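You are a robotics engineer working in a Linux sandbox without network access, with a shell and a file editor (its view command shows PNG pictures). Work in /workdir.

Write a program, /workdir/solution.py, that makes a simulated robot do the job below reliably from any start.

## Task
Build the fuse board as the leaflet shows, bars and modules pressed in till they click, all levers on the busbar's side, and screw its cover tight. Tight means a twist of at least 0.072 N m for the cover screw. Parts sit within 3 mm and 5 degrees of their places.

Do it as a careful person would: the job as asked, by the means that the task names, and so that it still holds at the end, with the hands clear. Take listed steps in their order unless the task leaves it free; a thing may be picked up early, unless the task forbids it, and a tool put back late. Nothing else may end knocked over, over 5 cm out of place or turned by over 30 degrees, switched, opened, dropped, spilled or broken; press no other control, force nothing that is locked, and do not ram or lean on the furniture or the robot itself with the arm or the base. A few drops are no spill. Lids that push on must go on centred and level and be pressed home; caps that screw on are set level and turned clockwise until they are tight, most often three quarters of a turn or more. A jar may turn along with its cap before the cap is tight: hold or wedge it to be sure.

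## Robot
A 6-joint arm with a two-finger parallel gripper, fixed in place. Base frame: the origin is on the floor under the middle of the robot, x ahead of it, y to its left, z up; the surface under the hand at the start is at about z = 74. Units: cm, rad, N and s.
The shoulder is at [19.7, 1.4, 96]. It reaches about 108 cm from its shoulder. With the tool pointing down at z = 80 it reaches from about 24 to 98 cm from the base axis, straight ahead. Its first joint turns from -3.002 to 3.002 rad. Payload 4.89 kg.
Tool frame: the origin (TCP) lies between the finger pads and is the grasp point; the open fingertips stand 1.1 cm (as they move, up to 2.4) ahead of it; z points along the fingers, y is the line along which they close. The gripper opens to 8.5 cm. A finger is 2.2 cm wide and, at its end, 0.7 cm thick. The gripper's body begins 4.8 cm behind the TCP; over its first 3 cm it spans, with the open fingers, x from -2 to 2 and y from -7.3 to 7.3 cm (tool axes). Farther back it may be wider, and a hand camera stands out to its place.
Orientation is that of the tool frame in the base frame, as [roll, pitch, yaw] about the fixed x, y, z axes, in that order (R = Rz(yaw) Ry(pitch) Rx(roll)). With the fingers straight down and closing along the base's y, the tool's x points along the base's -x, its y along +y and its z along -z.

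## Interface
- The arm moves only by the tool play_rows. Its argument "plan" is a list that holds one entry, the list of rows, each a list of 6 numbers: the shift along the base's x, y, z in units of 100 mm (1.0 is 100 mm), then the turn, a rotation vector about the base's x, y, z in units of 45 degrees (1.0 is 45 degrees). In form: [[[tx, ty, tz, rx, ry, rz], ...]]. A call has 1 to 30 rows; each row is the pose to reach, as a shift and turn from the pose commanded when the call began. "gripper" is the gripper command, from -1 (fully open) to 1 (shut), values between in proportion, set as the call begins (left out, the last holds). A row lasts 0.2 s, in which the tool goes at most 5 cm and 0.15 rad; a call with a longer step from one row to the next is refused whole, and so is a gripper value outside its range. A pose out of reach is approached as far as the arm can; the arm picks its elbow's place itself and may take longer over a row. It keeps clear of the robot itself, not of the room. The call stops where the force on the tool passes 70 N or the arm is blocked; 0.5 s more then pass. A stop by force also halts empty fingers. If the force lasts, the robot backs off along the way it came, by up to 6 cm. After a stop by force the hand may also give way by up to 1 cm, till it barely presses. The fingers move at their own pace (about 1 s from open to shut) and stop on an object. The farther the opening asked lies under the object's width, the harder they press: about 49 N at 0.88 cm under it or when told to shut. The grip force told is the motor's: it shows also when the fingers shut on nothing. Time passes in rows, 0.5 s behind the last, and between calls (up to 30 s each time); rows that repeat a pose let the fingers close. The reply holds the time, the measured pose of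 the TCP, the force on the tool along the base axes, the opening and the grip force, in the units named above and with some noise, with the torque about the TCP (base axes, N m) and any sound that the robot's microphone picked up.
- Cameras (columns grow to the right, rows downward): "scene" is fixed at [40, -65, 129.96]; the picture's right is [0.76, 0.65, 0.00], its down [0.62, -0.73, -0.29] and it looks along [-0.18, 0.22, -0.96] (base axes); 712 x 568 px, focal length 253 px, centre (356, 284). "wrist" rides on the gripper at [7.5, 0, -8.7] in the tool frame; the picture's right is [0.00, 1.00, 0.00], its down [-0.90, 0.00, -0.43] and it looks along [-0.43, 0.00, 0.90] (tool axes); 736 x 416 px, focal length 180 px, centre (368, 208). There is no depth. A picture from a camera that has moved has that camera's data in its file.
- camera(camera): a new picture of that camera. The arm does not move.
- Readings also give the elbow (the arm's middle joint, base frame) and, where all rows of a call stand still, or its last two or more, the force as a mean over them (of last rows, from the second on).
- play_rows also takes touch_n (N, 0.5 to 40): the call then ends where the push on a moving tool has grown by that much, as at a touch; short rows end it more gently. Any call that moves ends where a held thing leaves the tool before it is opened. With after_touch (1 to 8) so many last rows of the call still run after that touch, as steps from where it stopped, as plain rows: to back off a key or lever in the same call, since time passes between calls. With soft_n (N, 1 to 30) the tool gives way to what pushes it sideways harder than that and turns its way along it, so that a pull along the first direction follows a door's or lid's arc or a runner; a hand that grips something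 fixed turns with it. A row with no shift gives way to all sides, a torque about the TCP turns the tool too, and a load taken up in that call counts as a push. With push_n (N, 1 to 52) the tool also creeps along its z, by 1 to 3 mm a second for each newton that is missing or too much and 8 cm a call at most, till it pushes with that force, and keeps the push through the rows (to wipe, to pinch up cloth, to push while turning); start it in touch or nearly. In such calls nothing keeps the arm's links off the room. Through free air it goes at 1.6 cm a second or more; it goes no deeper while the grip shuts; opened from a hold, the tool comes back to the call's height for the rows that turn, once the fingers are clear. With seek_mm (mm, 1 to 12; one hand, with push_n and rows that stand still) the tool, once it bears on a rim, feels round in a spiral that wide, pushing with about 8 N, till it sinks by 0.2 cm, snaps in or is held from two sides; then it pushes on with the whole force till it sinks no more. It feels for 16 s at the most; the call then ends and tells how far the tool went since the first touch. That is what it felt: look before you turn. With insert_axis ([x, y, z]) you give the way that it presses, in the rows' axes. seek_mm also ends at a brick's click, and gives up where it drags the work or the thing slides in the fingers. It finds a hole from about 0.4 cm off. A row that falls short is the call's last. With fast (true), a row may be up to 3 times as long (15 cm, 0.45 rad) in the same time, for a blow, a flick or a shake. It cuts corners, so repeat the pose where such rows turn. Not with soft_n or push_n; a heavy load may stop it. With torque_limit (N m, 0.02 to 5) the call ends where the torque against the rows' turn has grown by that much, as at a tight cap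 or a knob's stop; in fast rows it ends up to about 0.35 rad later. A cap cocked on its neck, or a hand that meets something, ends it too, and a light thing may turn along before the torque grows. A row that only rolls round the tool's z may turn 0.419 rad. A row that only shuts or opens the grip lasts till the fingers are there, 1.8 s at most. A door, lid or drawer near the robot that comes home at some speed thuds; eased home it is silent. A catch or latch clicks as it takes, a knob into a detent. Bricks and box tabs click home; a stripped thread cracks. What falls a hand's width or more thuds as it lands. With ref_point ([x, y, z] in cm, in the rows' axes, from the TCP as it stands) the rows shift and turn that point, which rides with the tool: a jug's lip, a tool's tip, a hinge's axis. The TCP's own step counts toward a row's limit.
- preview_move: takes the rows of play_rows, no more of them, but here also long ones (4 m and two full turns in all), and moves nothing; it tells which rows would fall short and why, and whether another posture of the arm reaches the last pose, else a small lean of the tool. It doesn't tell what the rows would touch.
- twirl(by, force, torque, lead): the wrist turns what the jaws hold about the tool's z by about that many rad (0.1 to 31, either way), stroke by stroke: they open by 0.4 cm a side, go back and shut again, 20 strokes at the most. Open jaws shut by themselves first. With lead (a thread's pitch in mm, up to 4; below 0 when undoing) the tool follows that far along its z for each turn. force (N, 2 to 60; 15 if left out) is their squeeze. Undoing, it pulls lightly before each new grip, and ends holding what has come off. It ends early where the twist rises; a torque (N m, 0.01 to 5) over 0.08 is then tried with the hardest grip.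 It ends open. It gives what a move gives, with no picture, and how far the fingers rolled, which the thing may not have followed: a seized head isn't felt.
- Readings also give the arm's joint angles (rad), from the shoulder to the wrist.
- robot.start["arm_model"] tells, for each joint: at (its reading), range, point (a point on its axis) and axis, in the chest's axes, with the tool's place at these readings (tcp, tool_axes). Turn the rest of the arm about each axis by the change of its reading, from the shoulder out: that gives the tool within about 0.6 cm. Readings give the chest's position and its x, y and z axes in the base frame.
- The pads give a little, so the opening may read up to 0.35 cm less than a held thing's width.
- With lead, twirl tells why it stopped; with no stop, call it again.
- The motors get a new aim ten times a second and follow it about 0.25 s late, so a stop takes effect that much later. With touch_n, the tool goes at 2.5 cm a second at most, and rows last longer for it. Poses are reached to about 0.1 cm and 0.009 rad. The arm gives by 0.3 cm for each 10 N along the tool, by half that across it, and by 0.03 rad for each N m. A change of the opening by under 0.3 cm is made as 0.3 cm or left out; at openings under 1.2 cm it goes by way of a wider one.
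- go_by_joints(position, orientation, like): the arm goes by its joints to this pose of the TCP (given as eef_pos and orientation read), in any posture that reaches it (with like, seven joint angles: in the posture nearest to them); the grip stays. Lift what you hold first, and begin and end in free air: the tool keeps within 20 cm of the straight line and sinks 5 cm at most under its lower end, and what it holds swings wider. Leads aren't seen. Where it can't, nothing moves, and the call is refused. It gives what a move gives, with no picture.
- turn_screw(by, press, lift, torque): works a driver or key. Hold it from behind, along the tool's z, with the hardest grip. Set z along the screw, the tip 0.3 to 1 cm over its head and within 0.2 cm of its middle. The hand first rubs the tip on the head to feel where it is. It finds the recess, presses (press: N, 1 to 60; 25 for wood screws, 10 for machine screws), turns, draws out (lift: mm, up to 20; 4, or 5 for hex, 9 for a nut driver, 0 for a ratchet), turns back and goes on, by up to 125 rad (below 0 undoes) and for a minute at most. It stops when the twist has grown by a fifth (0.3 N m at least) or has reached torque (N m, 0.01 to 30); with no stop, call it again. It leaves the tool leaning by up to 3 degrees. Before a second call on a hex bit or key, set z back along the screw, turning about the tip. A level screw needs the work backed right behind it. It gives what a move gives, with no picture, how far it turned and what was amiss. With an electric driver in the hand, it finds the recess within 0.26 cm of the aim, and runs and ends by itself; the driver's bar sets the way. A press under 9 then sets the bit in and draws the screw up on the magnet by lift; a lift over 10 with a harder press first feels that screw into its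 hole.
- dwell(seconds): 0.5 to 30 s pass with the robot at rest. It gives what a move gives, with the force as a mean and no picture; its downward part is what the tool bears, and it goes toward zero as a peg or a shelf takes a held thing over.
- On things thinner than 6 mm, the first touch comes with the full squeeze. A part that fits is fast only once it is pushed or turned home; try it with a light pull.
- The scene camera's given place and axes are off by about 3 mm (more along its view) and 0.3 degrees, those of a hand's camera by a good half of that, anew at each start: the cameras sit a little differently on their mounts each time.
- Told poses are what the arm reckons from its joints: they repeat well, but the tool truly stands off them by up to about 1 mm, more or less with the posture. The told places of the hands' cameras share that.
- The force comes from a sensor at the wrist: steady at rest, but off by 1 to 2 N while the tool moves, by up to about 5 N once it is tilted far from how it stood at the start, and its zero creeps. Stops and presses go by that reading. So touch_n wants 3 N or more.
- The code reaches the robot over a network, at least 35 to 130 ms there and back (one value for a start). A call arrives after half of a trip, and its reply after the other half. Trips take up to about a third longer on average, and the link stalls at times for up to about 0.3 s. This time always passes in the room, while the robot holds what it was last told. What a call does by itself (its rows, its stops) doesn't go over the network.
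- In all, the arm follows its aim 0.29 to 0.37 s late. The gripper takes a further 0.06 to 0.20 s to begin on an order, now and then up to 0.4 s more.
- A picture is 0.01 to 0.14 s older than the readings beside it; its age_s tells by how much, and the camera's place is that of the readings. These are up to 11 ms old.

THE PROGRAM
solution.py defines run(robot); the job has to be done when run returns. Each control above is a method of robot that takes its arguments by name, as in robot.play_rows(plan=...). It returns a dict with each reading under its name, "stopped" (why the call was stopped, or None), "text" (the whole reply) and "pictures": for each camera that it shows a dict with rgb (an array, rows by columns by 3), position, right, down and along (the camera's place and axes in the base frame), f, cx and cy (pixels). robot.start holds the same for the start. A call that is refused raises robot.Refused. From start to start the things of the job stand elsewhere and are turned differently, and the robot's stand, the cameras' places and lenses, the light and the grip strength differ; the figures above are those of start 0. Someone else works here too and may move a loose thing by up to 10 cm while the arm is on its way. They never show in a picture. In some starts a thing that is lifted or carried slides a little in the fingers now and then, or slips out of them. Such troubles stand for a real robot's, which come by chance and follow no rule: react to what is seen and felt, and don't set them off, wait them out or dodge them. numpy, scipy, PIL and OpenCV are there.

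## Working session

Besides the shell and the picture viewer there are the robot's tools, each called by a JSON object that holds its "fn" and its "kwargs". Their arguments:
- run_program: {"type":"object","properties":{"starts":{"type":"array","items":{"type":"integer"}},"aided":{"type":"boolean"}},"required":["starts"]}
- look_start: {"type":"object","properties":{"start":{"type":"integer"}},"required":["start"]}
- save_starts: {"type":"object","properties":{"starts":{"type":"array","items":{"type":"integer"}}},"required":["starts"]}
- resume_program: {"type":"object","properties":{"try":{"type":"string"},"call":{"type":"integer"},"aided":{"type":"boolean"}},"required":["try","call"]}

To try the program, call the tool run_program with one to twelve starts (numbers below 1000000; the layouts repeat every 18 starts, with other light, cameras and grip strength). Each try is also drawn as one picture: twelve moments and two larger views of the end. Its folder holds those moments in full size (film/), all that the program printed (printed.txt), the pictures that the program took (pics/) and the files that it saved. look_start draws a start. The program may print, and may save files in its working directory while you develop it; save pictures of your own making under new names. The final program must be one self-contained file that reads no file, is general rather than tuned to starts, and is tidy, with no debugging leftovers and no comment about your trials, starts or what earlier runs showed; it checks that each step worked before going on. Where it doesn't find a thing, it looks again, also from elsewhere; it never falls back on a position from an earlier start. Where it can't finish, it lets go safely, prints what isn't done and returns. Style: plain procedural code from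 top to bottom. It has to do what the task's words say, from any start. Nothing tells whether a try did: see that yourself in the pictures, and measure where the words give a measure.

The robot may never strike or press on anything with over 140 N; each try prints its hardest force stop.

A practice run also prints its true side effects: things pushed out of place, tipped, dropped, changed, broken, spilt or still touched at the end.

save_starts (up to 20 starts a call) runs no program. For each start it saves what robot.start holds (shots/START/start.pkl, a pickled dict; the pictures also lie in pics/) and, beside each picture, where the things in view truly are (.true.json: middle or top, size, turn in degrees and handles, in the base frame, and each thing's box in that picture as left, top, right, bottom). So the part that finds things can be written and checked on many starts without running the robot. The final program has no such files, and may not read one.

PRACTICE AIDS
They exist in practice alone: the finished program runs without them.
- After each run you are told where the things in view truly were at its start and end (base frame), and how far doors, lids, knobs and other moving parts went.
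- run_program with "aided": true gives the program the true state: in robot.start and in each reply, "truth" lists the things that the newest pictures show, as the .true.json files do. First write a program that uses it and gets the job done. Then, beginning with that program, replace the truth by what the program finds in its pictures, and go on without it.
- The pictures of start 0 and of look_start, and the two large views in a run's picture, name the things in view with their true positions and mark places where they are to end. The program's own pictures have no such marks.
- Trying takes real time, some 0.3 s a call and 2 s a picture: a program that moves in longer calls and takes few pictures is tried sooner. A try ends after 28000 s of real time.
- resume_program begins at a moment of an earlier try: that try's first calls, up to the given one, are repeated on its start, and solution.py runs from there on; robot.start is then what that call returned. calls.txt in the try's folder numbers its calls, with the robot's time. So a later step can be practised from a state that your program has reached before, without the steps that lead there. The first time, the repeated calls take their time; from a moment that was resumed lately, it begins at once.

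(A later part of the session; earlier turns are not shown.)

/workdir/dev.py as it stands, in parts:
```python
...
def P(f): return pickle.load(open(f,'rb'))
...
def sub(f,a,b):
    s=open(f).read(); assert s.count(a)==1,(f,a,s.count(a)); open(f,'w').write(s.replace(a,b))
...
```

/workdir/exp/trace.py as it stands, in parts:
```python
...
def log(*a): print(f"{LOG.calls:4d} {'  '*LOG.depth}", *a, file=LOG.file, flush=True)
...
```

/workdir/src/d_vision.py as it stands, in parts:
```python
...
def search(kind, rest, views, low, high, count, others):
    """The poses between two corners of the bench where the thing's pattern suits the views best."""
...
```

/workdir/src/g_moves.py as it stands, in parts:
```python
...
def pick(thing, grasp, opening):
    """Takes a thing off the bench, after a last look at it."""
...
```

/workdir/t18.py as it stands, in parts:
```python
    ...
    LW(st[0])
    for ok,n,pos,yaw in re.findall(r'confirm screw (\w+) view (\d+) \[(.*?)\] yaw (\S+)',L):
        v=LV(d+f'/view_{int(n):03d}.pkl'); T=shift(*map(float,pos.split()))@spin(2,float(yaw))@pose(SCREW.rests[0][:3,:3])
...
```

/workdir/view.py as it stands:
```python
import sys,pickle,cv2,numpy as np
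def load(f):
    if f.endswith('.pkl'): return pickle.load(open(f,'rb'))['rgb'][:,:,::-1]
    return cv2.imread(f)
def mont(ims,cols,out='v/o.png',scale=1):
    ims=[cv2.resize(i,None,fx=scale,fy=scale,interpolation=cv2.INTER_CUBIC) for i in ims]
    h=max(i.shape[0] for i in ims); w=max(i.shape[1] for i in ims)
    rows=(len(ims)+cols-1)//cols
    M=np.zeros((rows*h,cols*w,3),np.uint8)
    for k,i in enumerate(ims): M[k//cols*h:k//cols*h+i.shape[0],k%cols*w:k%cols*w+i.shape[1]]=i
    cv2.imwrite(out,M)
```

```bash
cd /workdir; cat src/g_moves.py src/h_fit.py
```

```text
# ---------------------------------------------------------------- picking up and setting down

def hold(thing, grip):
    """Notes what the hand holds, if anything, and its pose in the tool frame."""
    arm.held, arm.grip, arm.load = thing, grip, moved(grip, thing.kind.bulk) if thing else NO_BOXES


def height_over(T):
    return arm.at[2, 3] - T[2, 3]


def pick(thing, grasp, opening):
    """Takes a thing off the bench, after a last look at it."""
    set_opening(FULL_OPENING)
    travel(hover(thing.pose @ grasp.pose))
    expected = thing.pose
    if not refit(thing, look()) or distance(expected, thing.pose) > 0.6:
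        raise Trouble(f"the {thing.kind.name} is no longer where it was seen")
    T = thing.pose @ grasp.pose
    set_opening(opening)
    settle(raised(T, height_over(T)))
    if not feel(raised(T, 1.8)):
        settle(raised(T, 1.8))
        if not feel(raised(T, 0.4 * grasp.grope), 4, 0.2) and grasp.grope and feel(raised(T, -0.4), 3, 0.05):
            glide(raised(arm.aim, 0.06))
    if abs(height_over(T)) > 0.35:
        raise Trouble(f"the fingers did not get down beside the {thing.kind.name}")
    x, _, z = np.zeros(3) if grasp.grope else apply(inverse(arm.at), T[:3, 3])
    set_opening(0, 3)
    if not -0.45 < arm.opening - grasp.width < 0.2:
        set_opening(opening, 2)
        raise Trouble(f"the fingers missed the {thing.kind.name}")
    hold(thing, shift(x, 0, z) @ inverse(grasp.pose))
    if thing.kind is DRIVER and world.home is None:
        world.home = thing.pose
    arm.width, arm.back = arm.opening, Record(place=thing.pose, release=opening)
    glide(raised(arm.aim, 2), 0.5)
    check_hold()


def still_held():
    return arm.held is not None and arm.opening > 0.5 * arm.width


def check_hold():
    if not still_held():
        raise Trouble(f"the {arm.held.kind.name} slipped out of the fingers")


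def check_grip(view):
    """Corrects the pose of the held thing in the fingers. A slide is taken for true only if it suits the view much better."""
    check_hold()
    kind, twists = arm.held.kind, np.kron(np.eye(2), arm.at[:3, :3].T)
    if kind in (SCREW, DRIVER):
        return
    T, share = fit(kind, arm.at @ arm.grip, [view], freedom=twists[:2])
    slid, better = fit(kind, align(kind, T, [view], NO_BOXES, 1.0, twists[::2]), [view], freedom=twists[[0, 1, 2, 4]])
    if max(share, better - 0.1) > 0.4:
        hold(arm.held, inverse(arm.at) @ (slid if better > share + 0.2 else T))


def let_go(opening):
    """Takes the load off the fingers, opens them and lifts the hand clear."""
    play([arm.aim] * 2)
    set_opening(opening, 3)
    arm.held.pose = arm.at @ arm.grip
    hold(None, None)
    glide(raised(arm.aim, 2), 0.5)
    glide(hover(arm.aim))


def put(place, opening, anyway=False):
    """Sets the held thing down on the bench."""
    thing = arm.held
    travel(hover(place @ inverse(arm.grip)))
    check_grip(look())
    T = place @ inverse(arm.grip)
    settle(raised(T, height_over(T)))
    touched = feel(raised(T, 0.8)) or feel(raised(T, -0.6), 3, 0.08)
    check_hold()
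    if not anyway and not (touched and height_over(T) < 0.8):
        raise Trouble(f"the {thing.kind.name} did not come down on the bench")
    glide(raised(arm.aim, 0.05))
    let_go(opening)
    thing.pose = shift(*(thing.pose - place)[:2, 3]) @ place


def set_back():
    """Puts the held thing down where it was taken from."""
    glide(hover(arm.aim), 1.0)
    if arm.held.kind is DRIVER and driver_lean() < DRIVER_LEAN - 5:
        locate(world.case)
        swivel(DRIVER_LEAN)
    put(arm.back.place, arm.back.release, anyway=True)


def recover():
    """Gets the hand empty and clear after a trouble, and looks for what has slipped out of it."""
    for _ in range(3):
        try:
            if still_held():
                set_back()
        except Trouble as trouble:
            print(f"Trouble: {trouble}.")
    if still_held():
        feel(raised(arm.at, -30))
        let_go(arm.opening + 1.6)
    lost = arm.held
    if lost:
        lost.pose = shift(*(apply(arm.at @ arm.grip, lost.kind.middle) - middle_of(lost))[:2]) @ lost.pose
        hold(None, None)
    glide(hover(arm.aim), 1.0)
    if lost and not (seek_nearby(lost) or seek_everywhere(lost)):
        forget(lost)


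def make_room(thing, goals, fitting):
    """Moves a loose part out of a thing's way: one that alone blocks it, else the nearest."""
    place = middle_of(thing)
    parts = [t for t in world.things if t is not thing and t.kind.grasps and t.kind is not DRIVER]
    parts = sorted(parts, key=lambda t: np.linalg.norm(middle_of(t) - place))[:6]
    for part in sorted(parts, key=lambda t: not plan(thing, goals, fitting, without=t)):
        locate(part)
        transfer = plan(part, shun=place)
        if transfer:
            pick(part, transfer.grasp, transfer.opening)
            put(transfer.place, transfer.release)
            locate(part)
            return
    raise Trouble(f"there is no way to take the {thing.kind.name}")


def fetch(thing, goals, fitting):
    """Takes a thing up with a grasp that brings it to one of the goals, turning it over on the way as needed."""
    for _ in range(7):
        locate(thing)
        check_around(middle_of(thing))
        transfer = plan(thing, goals, fitting)
        if not transfer:
            make_room(thing, goals, fitting)
            continue
        pick(thing, transfer.grasp, transfer.opening)
        if transfer.last:
            return transfer
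        put(transfer.place, transfer.release)
    raise Trouble(f"the {thing.kind.name} could not be turned the right way")


# ---------------------------------------------------------------- fitting the parts

def step_of(kind, place, turns, rim, clicks=True, beside=0.0):
    """A part's place in the case, the turns about it that are as good, and how much higher the part rests when it misses its seat.
    Down to the height beside, it keeps a little off its neighbour."""
    return Record(kind=kind, site=shift(*place), turns=turns, rim=rim, clicks=clicks, beside=beside)


EITHER_WAY = (0, 180)
COVER_TOP, SCREW_X = 7.7, 11.7
STEPS = [step_of(BUSBAR, (-1.8, -6.6, 3.25), EITHER_WAY, 0.45),
         step_of(NEUTRAL_BAR, (5.6, 6.6, 3.25), EITHER_WAY, 0.45),
         step_of(EARTH_BAR, (-5.6, 6.6, 3.25), EITHER_WAY, 0.45),
         *[step_of(ENTRY, (x, 9.865, 4.0), EITHER_WAY, 2.8, clicks=False) for x in (6, -6)],
         *[step_of(kind, (x, 0, 2.5), [0], 0.54, beside=1.2) for kind, x in (
             (MAIN_SWITCH, 8.12), (LEAKAGE_SWITCH, 4.53), (ORANGE_BREAKER, 1.85), (ORANGE_BREAKER, 0.05), (BLUE_BREAKER, -1.75),
             (BLUE_BREAKER, -3.55), (GREEN_BREAKER, -5.35), (GREEN_BREAKER, -7.15))],
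         step_of(BLANK, (-9.0, 0, 2.5), EITHER_WAY, 0.54, beside=2.6),
         step_of(COVER, (0, 0, 6.6), [0], 0.6, clicks=False),
         *[step_of(SCREW, (x, 0, COVER_TOP + 1.0), range(0, 360, 15), 0.6, clicks=False) for x in (SCREW_X, -SCREW_X)]]
TAPS = sorted(((0.13 * (i + j % 2 / 2), 0.11 * j) for i in range(-4, 4) for j in range(-3, 4)), key=lambda o: np.hypot(*o))[:31]


def along_case(T, x, y=0.0):
    return shift(*world.case.pose[:3, :2] @ (x, y)) @ T


def tap(T, newtons):
    """Takes the held thing over the tool pose T and lowers it till it touches. Gives the height reached."""
    settle(raised(T, arm.aim[2, 3] - T[2, 3]))
    feel(raised(T, -0.6), newtons, 0.1)
    check_hold()
    return height_over(T)


def is_fast(lift):
    """Lifts the held thing. Returns whether something holds it back."""
    fast = feel(raised(arm.aim, lift), 5, 0.1)
    if fast:
        glide(raised(arm.aim, -0.1))
    return fast


def press(most):
    """Pushes down step by step, till it clicks or the force is reached, then eases off. Returns whether it clicked."""
    play([arm.aim] * 3)
    arm.heard, start, force = "", arm.at, arm.force[2]
    while arm.force[2] - force < most and height_over(start) > -0.8 and "snap" not in arm.heard:
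        if not play([raised(arm.aim, -0.2)] * 3):
            break
    glide(raised(arm.aim, max(0, height_over(arm.aim) - 0.05)), 0.3)
    return "snap" in arm.heard


def click_in(step, T):
    """Feels for the rim beside the seat, then for a spot where the part sinks under the rim, and presses it there."""
    newtons, start = 9 if step.beside else 4, arm.aim
    for x in (0, -0.1, 0.1, -0.2, 0.2):
        rim = tap(along_case(T, x, 0.5), newtons)
        if rim < step.rim + 0.7:
            break
        glide(raised(arm.aim, start[2, 3] - arm.aim[2, 3]), 0.5)
    else:
        return False
    for dx, y in dict.fromkeys((dx * (not step.beside), y) for dx, y in TAPS):
        glide(raised(arm.aim, max(rim, step.rim) + 0.35 - height_over(T)), 0.5)
        height = tap(along_case(T, x + dx, y), newtons)
        if height < rim - 0.18 and (press(52) or is_fast(0.4)):
            return True
        rim = max(rim, height) if height < step.rim + 0.3 else rim
    return False


def slide_in(step, T):
    """Feels for a spot where the part sinks into its place, and makes sure that it is all the way down."""
    for x, y in TAPS:
        if tap(along_case(T, x, y), 4) < step.rim and step.kind is not SCREW:
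            press(15)
        if height_over(T) < (0.08 if step.kind is SCREW else 0.35):
            return True
        glide(raised(arm.aim, max(0.3, step.rim - height_over(T))), 0.5)
    return False


def seat(step, T):
    """Lowers the held part towards the tool pose T and brings it home."""
    start = along_case(T, -0.25 * bool(step.beside))
    settle(raised(start, height_over(T)))
    if feel(raised(start, max(step.beside, step.rim + 1.0))):
        glide(raised(arm.aim, 0.4))
    if not (click_in if step.clicks else slide_in)(step, T):
        raise Trouble(f"the {step.kind.name} did not go into its place")


def head_shows(step):
    """Looks at one of the cover's holes. Returns whether the dark spot there is as wide as a screw's head."""
    place = apply(world.case.pose @ step.site, (0, 0, -0.5))
    view, steps = look_at(place, 15), np.arange(-1.2, 1.21, 0.05)
    if not view:
        return True
    light = sample(view.rgb, project(view, place + np.stack(np.broadcast_arrays(steps, steps[:, None], 0), -1))).mean(2)
    dark = 1 - light / cv2.morphologyEx(light, cv2.MORPH_CLOSE, np.ones((25, 25)))
    return (dark > min(dark.max() / 2, 0.3)).sum() * 0.05 ** 2 > 0.33


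def install(step):
    """Brings a part to its place in the case and presses it home."""
    case, thing = world.case, thing_of(step.kind)
    if world.whim:
        locate(case)
    transfer = fetch(thing, [case.pose @ step.site @ spin(2, turn) for turn in step.turns], True)
    site = inverse(case.pose) @ transfer.place
    travel(hover(transfer.place @ inverse(arm.grip)))
    view = look()
    check_grip(view)
    if not refit(case, view):
        raise Trouble("the case is no longer where it was seen")
    seat(step, case.pose @ site @ inverse(arm.grip))
    let_go(transfer.release)
    forget(thing)
    if step.kind is not SCREW:
        blocks = [(colour, bounds + step.site[:3, 3]) for colour, bounds in step.kind.blocks]
        case.kind = kind_of("case", case.kind.blocks + blocks, [UPRIGHT], CASE.grain)
    elif not head_shows(step):
        raise Trouble("the screw does not stand in its hole")
```

```bash
cd /workdir; cat src/i_screw.py src/z_run.py; cat exp/trace.py; cat dev.py
```

```text
# ---------------------------------------------------------------- driving the screws

TIGHT = 0.072


def driver_pivot():
    """The point between the pads that the held screwdriver's axis passes through, in the tool frame."""
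    return np.array([0, 0, fingertip(arm.width) - 0.9])


def hold_driver(tip, length):
    """Notes that the held screwdriver points at a place in the tool frame, and how far its tip is from the pivot."""
    back = unit(driver_pivot() - tip)
    x = unit(np.cross(arm.grip[:3, 1], back))
    hold(arm.held, pose(np.column_stack([x, np.cross(back, x), back]), driver_pivot() - length * back))


def driver_length():
    return np.linalg.norm(arm.grip[:3, 3] - driver_pivot())


def driver_lean():
    return np.degrees(np.arctan2(-arm.grip[0, 2], -arm.grip[2, 2]))


def see_tip(view):
    """Corrects the screwdriver's grip from the end of its shaft, a thin dark line before the pale cover."""
    left, top = np.int32(project(view, apply(arm.at, arm.grip[:3, 3]))) - (20, 22)
    light = cv2.resize(view.rgb[top:top + 38, left:left + 41].mean(2), None, fx=4, fy=4, interpolation=cv2.INTER_CUBIC)
    dark = 1 - light / cv2.morphologyEx(light, cv2.MORPH_CLOSE, np.ones((1, 33)))
    middle = 48 + gaussian_filter1d(dark[-32:].sum(0), 4)[48:-48].argmax()
    dark *= (abs(np.arange(dark.shape[1]) - middle) < 14) & (dark > 0.08)
    labels = cv2.connectedComponents(np.uint8(dark > 0))[1]
    shaft = dark * (labels == np.bincount(labels.ravel(), dark.ravel()).argmax())
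    rows = np.flatnonzero(shaft.any(1))
    if len(rows) < 16 or rows[0] == 0:
        raise Trouble("the screwdriver's tip was not seen")
    end = np.argmax(shaft.max(1) > 0.5 * shaft[rows[0]:rows[0] + 14].max())
    column = np.average(np.arange(shaft.shape[1]), weights=shaft[end:end + 14].sum(0))
    eye = inverse(arm.at) @ eye_of(view)
    way, off = unit(rays(view, left + (column - 1.5) / 4, top + (end - 1.5) / 4) @ arm.at[:3, :3]), eye[:3, 3] - driver_pivot()
    far = np.sqrt((way @ off) ** 2 - off @ off + driver_length() ** 2) - way @ off
    hold_driver(eye[:3, 3] + far * way, driver_length())


def over_cover(x, y, height):
    """The tool pose that holds the screwdriver upright so high over a spot of the cover, with the camera on the robot's side."""
    tip = apply(world.case.pose, (x, y, COVER_TOP + height))
    turn = tool_down(tip, heading(arm.base - tip))[:3, :3]
    turn = Rotation.align_vectors(UP, turn @ arm.grip[:3, 2])[0].as_matrix() @ turn
    return pose(turn, tip - turn @ arm.grip[:3, 3])


def stand_on_cover():
    """Sets the screwdriver upright on the plain half of the cover, and so finds where its tip is."""
    check_hold()
    settle(over_cover(0, 6.8, 3))
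    view = look()
    see_tip(view)
    if not refit(world.case, view):
        raise Trouble("the case is no longer where it was seen")
    T = over_cover(0, 6.8, 0)
    settle(raised(T, 2.5))
    if not feel(raised(T, -2), 4, 0.15):
        raise Trouble("the screwdriver did not meet the cover")
    hold_driver(arm.grip[:3, 3], driver_length() + height_over(T))


def swivel(lean):
    """Lets the screwdriver turn between the loosened fingers, its tip on the cover, till it leans so many degrees off the tool's axis."""
    if distance(arm.aim, over_cover(0, 6.8, 3)) > 14:
        travel(over_cover(0, 6.8, 3))
    for _ in range(4):
        stand_on_cover()
        turn, pivot = driver_lean() - lean, pose(place=driver_pivot())
        if abs(turn) < 1.2:
            break
        set_opening(arm.opening - 0.28, 3)
        glide(raised(arm.aim, -0.55), 0.3)
        start, upright = arm.aim, arm.at @ arm.grip
        play([start @ pivot @ spin(1, a) @ inverse(pivot) for a in np.linspace(0, turn, 3 + int(abs(turn) / 2))])
        set_opening(0, 3)
        hold_driver(apply(inverse(arm.at), upright[:3, 3]), driver_length())
        glide(raised(arm.aim, 2), 0.5)
    glide(raised(arm.aim, 2), 0.5)


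def stands_twist(unloaded):
    """Turns the screwdriver slowly on in the screw's head. Returns whether the screw stands a twist well over what counts as tight."""
    if abs(arm.reply["torque"][2] - unloaded) < 2 * TIGHT:
        play([arm.aim @ spin(2, turn) for turn in range(2, 61, 2)], push_n=10, torque_limit=2.5 * TIGHT)
        arm.aim = arm.at
    return abs(arm.reply["torque"][2] - unloaded) > 1.5 * TIGHT


def drive(x):
    """Turns one screw till it is tight, with its head down on the cover. Where the tip finds no hold, takes aim anew."""
    for miss in TAPS[:5]:
        swivel(0)
        T, beside = along_case(over_cover(x, 0, 0), *miss), over_cover(x, 5, 2.5)
        glide(beside)
        for _ in range(12):
            settle(raised(T, 1.4))
            unloaded = arm.reply["torque"][2]
            note(arm.robot.turn_screw(by=60, press=10, lift=4, torque=3 * TIGHT))
            arm.aim, height, turned = arm.at, height_over(T), arm.reply["turned"]
            check_hold()
            tight = -0.35 < height < 0.5 and "twist" in str(arm.reply["stopped"]) and stands_twist(unloaded)
            glide(raised(arm.aim, 1.4 - height), 0.5)
            if tight or turned < 1:
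                break
        glide(raised(T, 1.4))
        glide(beside, 1.0)
        if tight:
            return
        if height < -0.35:
            break
    raise Trouble("a screw did not get tight")


def tighten(loose):
    """Takes the screwdriver up, turns it in line with the tool, and drives home the screws that the list names."""
    if not loose:
        return
    locate(world.case)
    for step in loose:
        if world.whim and not head_shows(step):
            install(step)
    fetch(thing_of(DRIVER), [world.case.pose @ shift(0, 6.8, COVER_TOP + 3) @ spin(2, turn) for turn in range(0, 360, 15)], True)
    while loose:
        drive(loose[0].site[0, 3])
        del loose[0]
    set_back()


def put_back():
    """Brings the screwdriver to where it lay at first."""
    driver = thing_of(DRIVER)
    locate(driver)
    for _ in range(3):
        if np.linalg.norm(middle_of(driver) - apply(world.home, DRIVER.middle)) < 2.5 and degrees_between(driver.pose, world.home) < 15:
            return
        transfer = fetch(driver, [world.home], False)
        put(transfer.place, transfer.release)
        locate(driver)
    raise Trouble("the screwdriver does not stay in its place")


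def begin(robot):
    arm.robot, arm.heard = robot, ""
    hold(None, None)
    list_grasps()
    arm.base = np.array(robot.start["chest position"]) + 6 * np.array(robot.start["chest axes"][0])
    note(robot.start)
    arm.aim = arm.at
    world.bench, world.headroom, world.things, world.home = 74.0, 20.0, [], None
    world.whim, world.dice = 0.0, np.random.default_rng(0)
    world.mount = {"wrist": np.eye(4), "scene": np.eye(4)}
    world.tints = {"wrist": [], "scene": []}
    world.views = [view_of(camera, picture) for camera, picture in robot.start["pictures"].items()]
    swing = np.degrees(-1.5 - joints_for(arm.at)[0])
    if swing > 0:
        play([swung(arm.aim, arm.base, a) for a in np.linspace(0, swing, int(swing / 3) + 2)[1:]])


def persist(job, *details):
    """Does a job, trying again in a slightly different way after each trouble. Returns whether it got done."""
    for attempt in range(8):
        world.whim = 0.3 * attempt
        try:
            if attempt:
                recover()
            if attempt < 7:
                job(*details)
                return True
        except Trouble as trouble:
            print(f"Trouble: {trouble}.")
    return False


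def run(robot):
    begin(robot)
    jobs = [("finding the parts", survey)] + [(f"fitting the {step.kind.name}", install, step) for step in STEPS]
    jobs += [("tightening the screws", tighten, STEPS[-2:]), ("putting the screwdriver back", put_back)]
    while jobs and persist(*jobs[0][1:]):
        del jobs[0]
    if jobs:
        print("Not done: " + ", ".join(dict.fromkeys(name for name, *_ in jobs)) + ".")
    else:
        print("The fuse board is built, its cover is screwed tight, and the screwdriver is back in its place.")


import pickle, time, traceback, sys
LOG = Record(share=0, shares=[], n=0, truth=None, calls=0, file=open('log.txt','w'), t0=time.time(), depth=0)
def log(*a): print(f"{LOG.calls:4d} {'  '*LOG.depth}", *a, file=LOG.file, flush=True)
def fmt(T): return f"{T[:3,3].round(2)} yaw {heading(T[:3,0]):.1f} up {T[2,:3].round(2)}"
def state(name):
    pickle.dump(dict(things=[(t.kind.name,t.pose,getattr(t,'score',1)) for t in world.things],outline=getattr(world,'outline',None),mount=world.mount['wrist'],tints=world.tints,bench=world.bench,
        base=arm.base,more=dict(home=world.home),calls=LOG.calls,blocks=world.case.kind.blocks if hasattr(world,'case') else None),open(name,'wb'))
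def look(camera="wrist"):
    r = arm.robot.camera(camera=camera); p = r["pictures"][camera]; LOG.n += 1; LOG.calls += 1; LOG.truth = r.get('truth')
    d = {k: v for k, v in p.items() if k != 'rgb'}
    d.update(png=cv2.imencode('.png', p['rgb'])[1], cam=camera, at=arm.at, opening=arm.opening, load=arm.load, mount=world.mount['wrist'], truth=r.get('truth'),
             tints=world.tints, things=[(t.kind.name, t.pose) for t in world.things], held=arm.held and (arm.held.kind.name, arm.grip))
    pickle.dump(d, open(f'view_{LOG.n:03d}.pkl', 'wb'))
    world.view = view_of(camera, p)
    return world.view
def err(kind,T):
    if not LOG.truth: return ''
    c=apply(T,kind.middle if kind.name!='case' else CASE.middle); m=[q for q in LOG.truth if kind.name in q['name'] and (kind.name!='cover' or 'screw' not in q['name'])]
    if not m: return ''
    q=min(m,key=lambda q:np.linalg.norm(c-q['centre'])); return f"err {(c-q['centre']).round(2)} tyaw {q.get('yaw')} tilt {q.get('tilt')}"
_note=note
def note(reply):
    LOG.calls+=1; _note(reply)
    extra=[l for l in reply['text'].split('\n') if l.startswith('heard')]
    if getattr(LOG,'verbose',0) or extra or (reply.get('stopped') and 'as was asked' not in reply['stopped']) or 'out of reach' in reply['text']: log('   .',arm.at[:3,3].round(2),'F',arm.force,'w',arm.opening,reply.get('stopped'),extra)
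def traced(name,show):
    f=globals()[name]
    def g(*a,**k):
        LOG.depth+=1
        try: r=f(*a,**k)
        except Trouble as e: LOG.depth-=1; log(name,'TROUBLE',e); raise
        LOG.depth-=1; s=show(r,*a,**k)
        if s: log(name,s)
        return r
    globals()[name]=g
_find=find
def find(kind,*a):
    r=_find(kind,*a); log('find',kind.name,[(round(float(s),2),T[:2,3].round(1).tolist()) for s,T in r]); return r
_fit=fit
def fit(*a,**k):
    r=_fit(*a,**k); LOG.share=round(float(r[1]),2); LOG.shares=getattr(LOG,'shares',[])[-30:]+[LOG.share]; return r
traced('confirm',lambda r,t,T,*a: f"{t.kind.name} {r} view {LOG.n} {fmt(t.pose)} {err(t.kind,t.pose)}")
_refit=refit
def refit(t,v,*a):
    T=t.pose; r=_refit(t,v,*a); log('refit',t.kind.name,r,LOG.share,'view',LOG.n,'moved',(t.pose-T)[:2,3].round(2),round(degrees_between(t.pose,T),1),err(t.kind,t.pose)); return r
_check_grip=check_grip
def check_grip(v):
    g=arm.grip; _check_grip(v); log('grip',LOG.shares[-2:],'view',LOG.n,'changed',(apply(arm.grip,arm.held.kind.middle)-apply(g,arm.held.kind.middle)).round(2),round(degrees_between(arm.grip,g),1),err(arm.held.kind,arm.at@arm.grip))
_check_around=check_around
def check_around(p):
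    LOG.shares=[]; r=_check_around(p); log('neighbours',LOG.shares[:14],r); return r
def tfmt(r): return r and f"last {r.last} w {r.grasp.width} back {(-r.grasp.pose[:3,2]).round(2)} open {r.opening:.1f}/{r.release:.1f} to {fmt(r.place)} q {joints_for(r.place@r.grasp.pose).round(1)}"
traced('plan',lambda r,t,*a,**k: f"{t.kind.name} {tfmt(r)}")
traced('pick',lambda r,t,g,o: f"{t.kind.name} w {arm.opening} grip {arm.reply['grip_force']}")
traced('put',lambda r,*a,**k: "done")
_feel=feel
def feel(T,*a):
    r=_feel(T,*a)
    if r and sys._getframe(1).f_code.co_name!='tap': log('  touch',round(height_over(T),2),'over aim; z',round(arm.at[2,3]-world.bench,2),'F',arm.force)
    return r
traced('seat',lambda r,s,T: f"{s.kind.name} h {height_over(T):.2f} off {(world.case.pose[:3,:2].T@(arm.at-T)[:3,3]).round(2)}")
traced('press',lambda r,*a: f"{r} z {arm.at[2,3]-world.bench:.2f}")
traced('tap',lambda r,T,*a: f"{r:.2f} at {apply(inverse(world.case.pose),apply(arm.at@arm.grip,(0,0,0))).round(2)} F {arm.force}")
traced('recover',lambda r: "done")
def after(r,*a):
    state(f'state_{LOG.calls-1:04d}.pkl'); return f"DONE {a[0].kind.name if a and hasattr(a[0],'kind') else ''} t {arm.reply['t']:.0f} real {time.time()-LOG.t0:.0f} cpu {time.process_time():.0f}"
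traced('install',after); traced('survey',after)

def gfmt(): b=arm.grip[:3,2]; return f"tip {arm.grip[:3,3].round(2)} lean {np.degrees(np.arctan2(-b[0],-b[2])):.1f} len {driver_length():.2f} w {arm.opening} view {LOG.n}"
traced('see_tip',lambda r,*a: gfmt()); traced('stand_on_cover',lambda r: gfmt()); traced('swivel',lambda r,*a: gfmt())
traced('stands_twist',lambda r,u: f"{r} {arm.reply['torque'][2]-u:.2f} F {arm.force} {arm.reply['stopped']}"); traced('drive',lambda r,*a: 'done'); traced('tighten',lambda r,*a: after(r)); traced('put_back',lambda r,*a: after(r)); traced('head_shows',lambda r,*a: f"{r} view {LOG.n}")
_note2=note
def note(reply):
    tq=getattr(arm,'reply',reply)['torque'][2]; _note2(reply)
    if 'turned' in reply and arm.held: log(f"screw turned {reply['turned']} twist {reply['torque'][2]-tq:.2f} tip",apply(inverse(world.case.pose)@arm.at,arm.grip[:3,3]).round(2),reply['stopped'],f"real {time.time()-LOG.t0:.0f}")
_persist=persist
def persist(job,*d):
    n=[0]
    def job2(*d):
        n[0]+=1
        if n[0]>3 or time.time()-LOG.t0>9000: raise SystemError('gave up (debug)')
        return job(*d)
    return _persist(job2,*d)
import glob,pickle,sys,time
import numpy as np
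src=''.join(open(f).read() for f in sorted(glob.glob('/workdir/src/*.py')))
exec(compile(src,'solution','exec'),globals())
from view import mont
arm.base=np.array([6,0,96.]); world.bench=74.0; arm.load=NO_BOXES; arm.held=None
RUNS={int(d.split('start')[1])%18:d for d in sorted(glob.glob('/workdir/runs/02[12]_start*')) if len(glob.glob(d+'/snap_c*'))}
KIND={'fuse board case':CASE,'fuse board cover':COVER,'busbar':BUSBAR,'cable entry':ENTRY,'blanking module':BLANK,'earth bar':EARTH_BAR,'neutral bar':NEUTRAL_BAR,'main switch':MAIN_SWITCH,'earth leakage switch':LEAKAGE_SWITCH,'orange lever breaker':ORANGE_BREAKER,'blue lever breaker':BLUE_BREAKER,'green lever breaker':GREEN_BREAKER}
def P(f): return pickle.load(open(f,'rb'))
def V(f,cam='wrist'):
    d=P(f) if isinstance(f,str) else f
    arm.at=pose(Rotation.from_euler('xyz',d['orientation']).as_matrix(),d['eef_pos']); arm.opening=d.get('opening',d.get('gripper_width',8.5))
    return view_of(cam,d['pictures'][cam] if 'pictures' in d else d)
def reset():
    world.mount={'wrist':np.eye(4),'scene':np.eye(4)}; world.tints={'wrist':[],'scene':[]}; world.bench=74.0
reset()
PAL=np.array([(60,110,150),(0,140,255),(0,0,255),(0,255,255),(0,255,0),(255,80,0),(255,255,255),(120,0,120),(0,0,0),(0,150,150),(0,0,0),(0,0,0)],np.float32)
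def show(v):
    S=np.stack(v.shades,-1).astype(np.float32)/255
    return np.uint8(np.clip(S@PAL,0,255)*(0.4+0.6*(v.weight>0))[...,None])
def bgr(v): return np.uint8(np.clip(v.rgb,0,255))[:,:,::-1].copy()
def overlay(v,kind,T,others=NO_BOXES,s=4,pad=10):
    pts=apply(T,kind.points); uv=project(v,pts); seen=in_sight(v,pts,np.vstack([moved(T,kind.boxes),others]))
    im=cv2.resize(bgr(v),None,fx=s,fy=s,interpolation=cv2.INTER_CUBIC)
    for u in uv[seen]: cv2.circle(im,(int(((u[0]+.5)*s-.5)*16),int(((u[1]+.5)*s-.5)*16)),14,(255,0,255),-1,cv2.LINE_AA,4)
    lo=np.maximum((uv.min(0)-pad)*s,0).astype(int); hi=((uv.max(0)+pad)*s).astype(int)
    return im[lo[1]:hi[1],lo[0]:hi[0]]
def LV(f,mount=True):
    d=P(f); d['rgb']=cv2.imdecode(d['png'],1); arm.at=d['at']; arm.opening=d['opening']; arm.load=d['load']
    if mount: world.mount['wrist']=d['mount']
    v=view_of(d['cam'],d); v.d=d; return v
def LS(dr):
    s=P(dr+'/start.pkl'); arm.base=np.array(s['chest position'])+6*np.array(s['chest axes'][0]); arm.load=NO_BOXES
    return s,[V(s,c) for c in s['pictures']]
NAMED={k.name:k for k,_ in STOCK}
def LW(f):
    w=P(f); world.things=[Record(kind=NAMED[t[0]],pose=t[1],score=t[2] if len(t)>2 else 1) for t in w['things']]; world.case=world.things[0]
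    world.outline=w['outline']; world.mount['wrist']=w['mount']; world.tints=w['tints']; world.bench=w['bench']; world.headroom=12.0; world.whim=0; world.dice=np.random.default_rng(0)
    if w.get('blocks'): world.case.kind=kind_of('case',w['blocks'],[UPRIGHT],0.5)
    arm.held=None; arm.load=NO_BOXES
    return w
def crop(v,pts,s=4,pad=12):
    uv=project(v,pts); lo=np.maximum(np.int32(uv.min(0)-pad),0); hi=np.int32(uv.max(0)+pad)
    return cv2.resize(bgr(v)[lo[1]:hi[1],lo[0]:hi[0]],None,fx=s,fy=s,interpolation=cv2.INTER_CUBIC)
def cropsh(v,c,pts,s=4,pad=12):
    uv=project(v,pts); lo=np.maximum(np.int32(uv.min(0)-pad),0); hi=np.int32(uv.max(0)+pad)
    return cv2.resize(np.dstack([v.shades[c]]*3)[lo[1]:hi[1],lo[0]:hi[0]],None,fx=s,fy=s,interpolation=cv2.INTER_NEAREST)
def truth(v,name,near=None):
    m=[q for q in v.d['truth'] if name in q['name']]
    return m[0] if near is None else min(m,key=lambda q:np.linalg.norm(q['centre']-near))
FULL=kind_of('case',CASE.blocks+[(c,b+s.site[:3,3]) for s in STEPS if s.kind is not SCREW for c,b in s.kind.blocks],[UPRIGHT],.5)
def layouts():
    for dr in sorted(glob.glob('/workdir/runs/02[45]_*')):
        reset(); w=LW(dr+'/world.pkl'); s=P(dr+'/start.pkl'); arm.base=np.array(s['chest position'])+6*np.array(s['chest axes'][0])
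        yield dr
def sub(f,a,b):
    s=open(f).read(); assert s.count(a)==1,(f,a,s.count(a)); open(f,'w').write(s.replace(a,b))
import re as _re, json
def start_view(dr,cam):
    d=json.load(open(f'{dr}/pics/000_{cam}.json')); d['rgb']=cv2.imread(f'{dr}/pics/000_{cam}.png')[:,:,::-1].copy()
    s=P(f"/workdir/shots/{int(dr.split('start')[1])%18}/start.pkl"); arm.load=NO_BOXES
    arm.at=pose(Rotation.from_euler('xyz',s['orientation']).as_matrix(),s['eef_pos']); arm.opening=8.5
    return view_of(cam,d)
def true_parts(dr):
    n=int(dr.split('start')[1])%18; txt=open('/workdir/starts.txt').read().split('=== start ')[n+1]
    return [(m[0],np.array(eval(m[1])),float(m[2]),float(m[3])) for m in _re.findall(r'\n   ([a-z ]+) (\[.*?\]) \[.*?\] (\S+) (\S+)',txt)]
def surveys(pat=('runs/02[45]_*','runs/033_*','runs/04[1-9]_*','runs/0[5-9][0-9]_*')):
    """loads each run's survey views into world.views; yields dir and the saved world"""
    for dr in sorted(sum((glob.glob('/workdir/'+p) for p in pat),[])):
        st=sorted(glob.glob(dr+'/state_00*'))
        if not st or not glob.glob(dr+'/view_010*'): continue
        reset(); w=LW(st[0]); s=P(f"/workdir/shots/{int(dr.split('start')[1])%18}/start.pkl")
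        arm.base=np.array(s['chest position'])+6*np.array(s['chest axes'][0])
        world.views=[start_view(dr,c) for c in ('scene','wrist')]
        for f in sorted(glob.glob(dr+'/view_*'))[:26]:
            d=P(f)
            if abs(np.linalg.norm(d['at'][:3,2]-(0,0,-1)))<0.65 and d['position'][2]-74>32.5 and not d.get('held'): world.views.append(LV(f,False))
        yield dr,w
```

```bash
cd /workdir; cat slips.py; python slips.py runs/041_* | cut -c1-220
```

```text
import sys,re
for d in sys.argv[1:]:
    L=[re.sub(r'\s+',' ',l).strip() for l in open(d+'/log.txt')]; plan=pick=''; n=0
    for l in L:
        if re.match(r'\d+ plan ',l): plan=l
        if re.match(r'\d+ pick \w.* w ',l): pick=l; n+=1
        if 'left the tool' in l and ' . ' in l:
            print(d[-2:],'pick#',n,pick[:60],'|',re.search(r'last \w+ w \S+ back \[.*?\]',plan).group(0),'|',re.sub(r'stopped in|: the held.*one','',l))
    print(d[-2:],'picks',n)
72 pick# 24 763 pick screw w 0.88 grip 43.9 | last True w 0.8 back [-0.38 -0. 0.92] | 770 . [ 56.97 -37.5 86.56] F [-0.7 -0.1 -1. ] w 0.0  row 3 []
72 picks 27
73 pick# 7 238 pick earth bar w 7.99 grip 44.4 | last False w 8.0 back [0. 0.5 0.87] | 239 . [ 23.02 -60.06 88.92] F [-2.1 1.5 3.4] w 3.27  row 9 ['heard: thud']
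73 pick# 18 557 pick blue lever breaker w 4.49 grip 44.5 | last True w 4.44 back [0. 0. 1.] | 591 . [ 28.84 -41.34 83.32] F [-1.8 0.7 2.1] w 3.14  row 5 []
73 pick# 19 591 pick green lever breaker w 3.14 grip 1.8 | last True w 4.44 back [0. 0. 1.] | 601 . [ 60.98 -55.29 88.93] F [-1. 0.2 -0.7] w 0.0  row 13 []
73 picks 19
74 pick# 16 504 pick orange lever breaker w 4.5 grip 45.8 | last True w 4.44 back [0. 0. 1.] | 505 . [ 54.62 -60.09 93.1 ] F [-0.5 -0.5 -0.3] w 0.99  row 4 []
74 pick# 23 715 pick blanking module w 4.5 grip 45.4 | last True w 4.44 back [0. 0. 1.] | 716 . [ 51.99 -50.13 93.2 ] F [-0.2 -0.2 -0.4] w 0.0  row 8 ['heard: thud']
74 pick# 26 781 pick blanking module w 4.5 grip 45.0 | last True w 4.44 back [0. 0. 1.] | 782 . [ 51.6 -50.16 93.19] F [ 0.2 0. -0.1] w 0.47  row 14 ['heard: thud']
74 pick# 29 859 pick cover w 6.79 grip 46.3 | last True w 6.62 back [-0.26 0. 0.97] | 860 . [ 90.16 -24.62 92.11] F [ 0.2 -0.3 -0.3] w 1.4  row 12 ['heard: thud']
74 picks 38
75 pick# 15 456 pick earth leakage switch w 4.52 grip 50.8 | last True w 4.44 back [0. 0. 1.] | 457 . [ 44.22 -54.93 93.24] F [-0.7 -0.7 -0.4] w 0.0  row 5 []
75 pick# 20 614 pick orange lever breaker w 4.52 grip 50.6 | last True w 4.44 back [0. 0. 1.] | 615 . [ 43.57 -54.54 93.21] F [-0.2 0.4 -1.3] w 3.31  row 4 []
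75 picks 24
76 pick# 3 124 pick neutral bar w 2.48 grip 44.1 | last False w 2.4 back [-0.26 0.97 0. ] | 125 . [ 56.18 -76.03 88.92] F [1.2 1. 0.2] w 0.0  row 5 []
76 pick# 10 302 pick cable entry w 1.4 grip 44.0 | last True w 1.38 back [0. 0. 1.] | 303 . [ 68.25 -49.48 89.98] F [0.49 0.53 0.68] w 0.0  row 29 []
76 picks 12
77 pick# 6 219 pick neutral bar w 0.88 grip 57.0 | last True w 0.9 back [0. 0. 1.] | 223 . [ 50.01 -59.85 85.4 ] F [-0.3 -0.3 0.7] w 0.0  row 13 []
77 picks 6
78 picks 5
79 picks 29
80 pick# 1 59 pick busbar w 1.2 grip 42.6 | last True w 1.2 back [0. 0. 1.] | 60 . [ 46.7 -33.86 87.97] F [-0.3 0.8 -0.3] w 0.0  row 3 []
80 pick# 29 890 pick screwdriver w 3.36 grip 42.1 | last True w 3.26 back [-0.52 0. 0.86] | 1118 . [ 35.65 -61.09 96.51] F [-3.4 0.7 15.9] w 1.04  row 16 ['heard: thud']
80 pick# 29 890 pick screwdriver w 3.36 grip 42.1 | last True w 3.26 back [-0.52 0. 0.86] | 1120 . [ 33.87 -62.21 96.46] F [ 0. 0.6 -1.3] w 0.0  row 9 []
80 picks 29
81 pick# 9 298 pick cable entry w 1.39 grip 70.0 | last True w 1.38 back [0. 0. 1.] | 299 . [ 63.99 -31.22 90.69] F [-0.6 0.6 0. ] w 0.0  row 10 []
81 picks 9
82 picks 28
83 picks 33
```

```bash
cd /workdir; cat > t30.py <<'E'
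import sys,re,glob
from dev import *
for d in sorted(glob.glob('runs/041_*')):
    L=[re.sub(r'\s+',' ',l).strip() for l in open(d+'/log.txt')]
    st=sorted(glob.glob(d+'/state_00*'))
    if not st: continue
    w=P(st[0])
    for i,l in enumerate(L):
        if re.match(r'\d+ pick \w.* w ',l): pick=l
        if 'left the tool' in l and ' . ' in l:
            p=np.array([float(x) for x in re.search(r'\[(.*?)\]',l).group(1).split()])
            name=re.search(r'pick (.*?) w ',pick).group(1)
            nxt=[m for m in L[i:] if f'confirm {name} True' in m]
            q=np.array([float(x) for x in re.search(r'\[(.*?)\]',nxt[0]).group(1).split()]) if nxt else None
            print(d[-2:],name,pick[-9:],p,'edge',round(cv2.pointPolygonTest(w['outline'],tuple(p[:2]),True),1),'landed',None if q is None else np.linalg.norm(q[:2]-p[:2]).round(1))
E
python t30.py; ./lg 041_start81 290 305 200
```

```text
72 screw grip 43.9 [ 56.97 -37.5   86.56] edge 13.7 landed 44.4
73 earth bar grip 44.4 [ 23.02 -60.06  88.92] edge 15.5 landed 6.0
73 blue lever breaker grip 44.5 [ 28.84 -41.34  83.32] edge 6.5 landed None
73 green lever breaker  grip 1.8 [ 60.98 -55.29  88.93] edge 27.7 landed None
74 orange lever breaker grip 45.8 [ 54.62 -60.09  93.1 ] edge 31.9 landed 0.5
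74 blanking module grip 45.4 [ 51.99 -50.13  93.2 ] edge 24.1 landed 13.8
74 blanking module grip 45.0 [ 51.6  -50.16  93.19] edge 23.9 landed 2.9
74 cover grip 46.3 [ 90.16 -24.62  92.11] edge 24.2 landed 3.1
75 earth leakage switch grip 50.8 [ 44.22 -54.93  93.24] edge 12.1 landed 2.0
75 orange lever breaker grip 50.6 [ 43.57 -54.54  93.21] edge 11.4 landed 0.7
76 neutral bar grip 44.1 [ 56.18 -76.03  88.92] edge 20.7 landed 1.5
76 cable entry grip 44.0 [ 68.25 -49.48  89.98] edge 28.6 landed 71.8
77 neutral bar grip 57.0 [ 50.01 -59.85  85.4 ] edge 29.6 landed None
80 busbar grip 42.6 [ 46.7  -33.86  87.97] edge 8.9 landed 0.3
80 screwdriver grip 42.1 [ 35.65 -61.09  96.51] edge 20.3 landed None
80 screwdriver grip 42.1 [ 33.87 -62.21  96.46] edge 19.8 landed None
81 cable entry grip 70.0 [ 63.99 -31.22  90.69] edge 19.2 landed 47.7
 291 refit cable entry True 0.67 view 44 moved [-0.04 -0.06] 0.1 err [-0.07 -0.07 0. ] tyaw -112.0 tilt 0
 298 pick cable entry w 1.39 grip 70.0
 299 . [ 63.99 -31.22 90.69] F [-0.6 0.6 0. ] w 0.0 stopped in row 10: the held thing left the tool; the commanded pose is now the measured one []
 299 install TROUBLE the arm was stopped on its way: stopped in row 10: the held thing left the tool; the commanded pose is now the measured one
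 300 . [ 63.99 -31.22 90.7 ] F [-0.68 0.26 0.17] w 0.0 None ['heard: thud, thud, thud']
```

```bash
cd /workdir; cat ed.py; cat exp/s6.py; cat mkres.py; grep -n "busbar" runs/041_start73/log.txt | head -12 | cut -c1-200
```

```text
def sub(f,a,b):
    f=f if '/' in f else __import__('glob').glob(f'/workdir/src/{f}_*')[0]
    s=open(f).read(); assert s.count(a)==1,(f,a,s.count(a)); open(f,'w').write(s.replace(a,b))
def put_def(f,name,text):
    """replace a whole top-level function"""
    import re
    f=f if '/' in f else __import__('glob').glob(f'/workdir/src/{f}_*')[0]
    s=open(f).read(); m=re.search(r'^def '+name+r'\(.*?(?=\n\n\n|\n*\Z)',s,re.S|re.M); assert m,name
    open(f,'w').write(s[:m.start()]+text.strip('\n')+s[m.end():] if text else s[:m.start()-3]+s[m.end():])
def run(robot):
    restore(robot)
    for step in STEPS[-2:]: persist(install,step)
    persist(tighten,STEPS[-2:]); persist(put_back)
import sys,pickle,base64,zlib
w=pickle.load(open(sys.argv[1],'rb'))
if len(sys.argv)>2:
    v=pickle.load(open(sys.argv[2],'rb')); w['things']=[(n,p,1) for n,p in v['things']]; w['held']=v['held']; w['mount']=v['mount']
blob=base64.b64encode(zlib.compress(pickle.dumps(w))).decode()
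open('exp/res.py','w').write(f'''

import base64,zlib
def restore(robot):
    w=pickle.loads(zlib.decompress(base64.b64decode("{blob}")))
    arm.robot, arm.heard = robot, ""
    hold(None, None); list_grasps(); arm.base=w['base']; note(robot.start); arm.aim=arm.at; LOG.calls=w['calls']
    named={{k.name:k for k,_ in STOCK}}
    world.things=[Record(kind=named[t[0]],pose=t[1],score=t[2]) for t in w['things']]; world.case=world.things[0]
    world.outline=w['outline']; world.mount={{'wrist':w['mount'],'scene':np.eye(4)}}; world.tints=w['tints']; world.bench=w['bench']; world.headroom=12.0
    world.whim=0; world.dice=np.random.default_rng(0); world.views=[]; world.home=None
    for k,v in w.get('more',{{}}).items(): setattr(world,k,v)
    world.case.kind=kind_of('case',w['blocks'],[UPRIGHT],0.5)
    if w.get('held'):
        hold(thing_of(named[w['held'][0]]),w['held'][1]); arm.width=arm.opening
    return w
''')
14:  42    find busbar [(0.51, [36.6, -26.7])]
22:  49      find busbar [(0.74, [36.8, -26.8])]
23:  49    confirm busbar True view 21 [ 36.77 -26.76  74.6 ] yaw -124.3 up [0. 1. 0.] err [-0.01 -0.03  0.  ] tyaw -124.0 tilt 90
25:  49    plan busbar last False w 2.6 back [-0.71  0.71  0.  ] open 4.2/4.2 to [ 19.91 -57.08  81.5 ] yaw -135.0 up [-1.  0.  0.] q [-1.4  0.9  1.2  1.3  2.  -0.5]
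26:  52      refit busbar True 0.78 view 22 moved [0.01 0.03] 0.1 err [0.01 0.01 0.  ] tyaw -124.0 tilt 90
28:  59    pick TROUBLE the fingers missed the busbar
29:  59  install TROUBLE the fingers missed the busbar
33:  64      find busbar [(0.37, [39.6, -29.7])]
34:  64    confirm busbar True view 24 [ 39.61 -29.65  74.6 ] yaw -125.7 up [0. 1. 0.] err [2.06 2.91 0.  ] tyaw -127.0 tilt 90
36:  64    plan busbar last False w 2.6 back [-0.5   0.87  0.  ] open 4.2/4.2 to [ 14.65 -52.75  81.5 ] yaw -75.0 up [-1.  0.  0.] q [-1.2  0.7  2.   2.5  2.6 -1.4]
37:  67      refit busbar True 0.53 view 25 moved [ 0.11 -0.07] 0.6 err [2.17 2.85 0.  ] tyaw -127.0 tilt 90
38:  74    pick busbar w 2.61 grip 46.2
```

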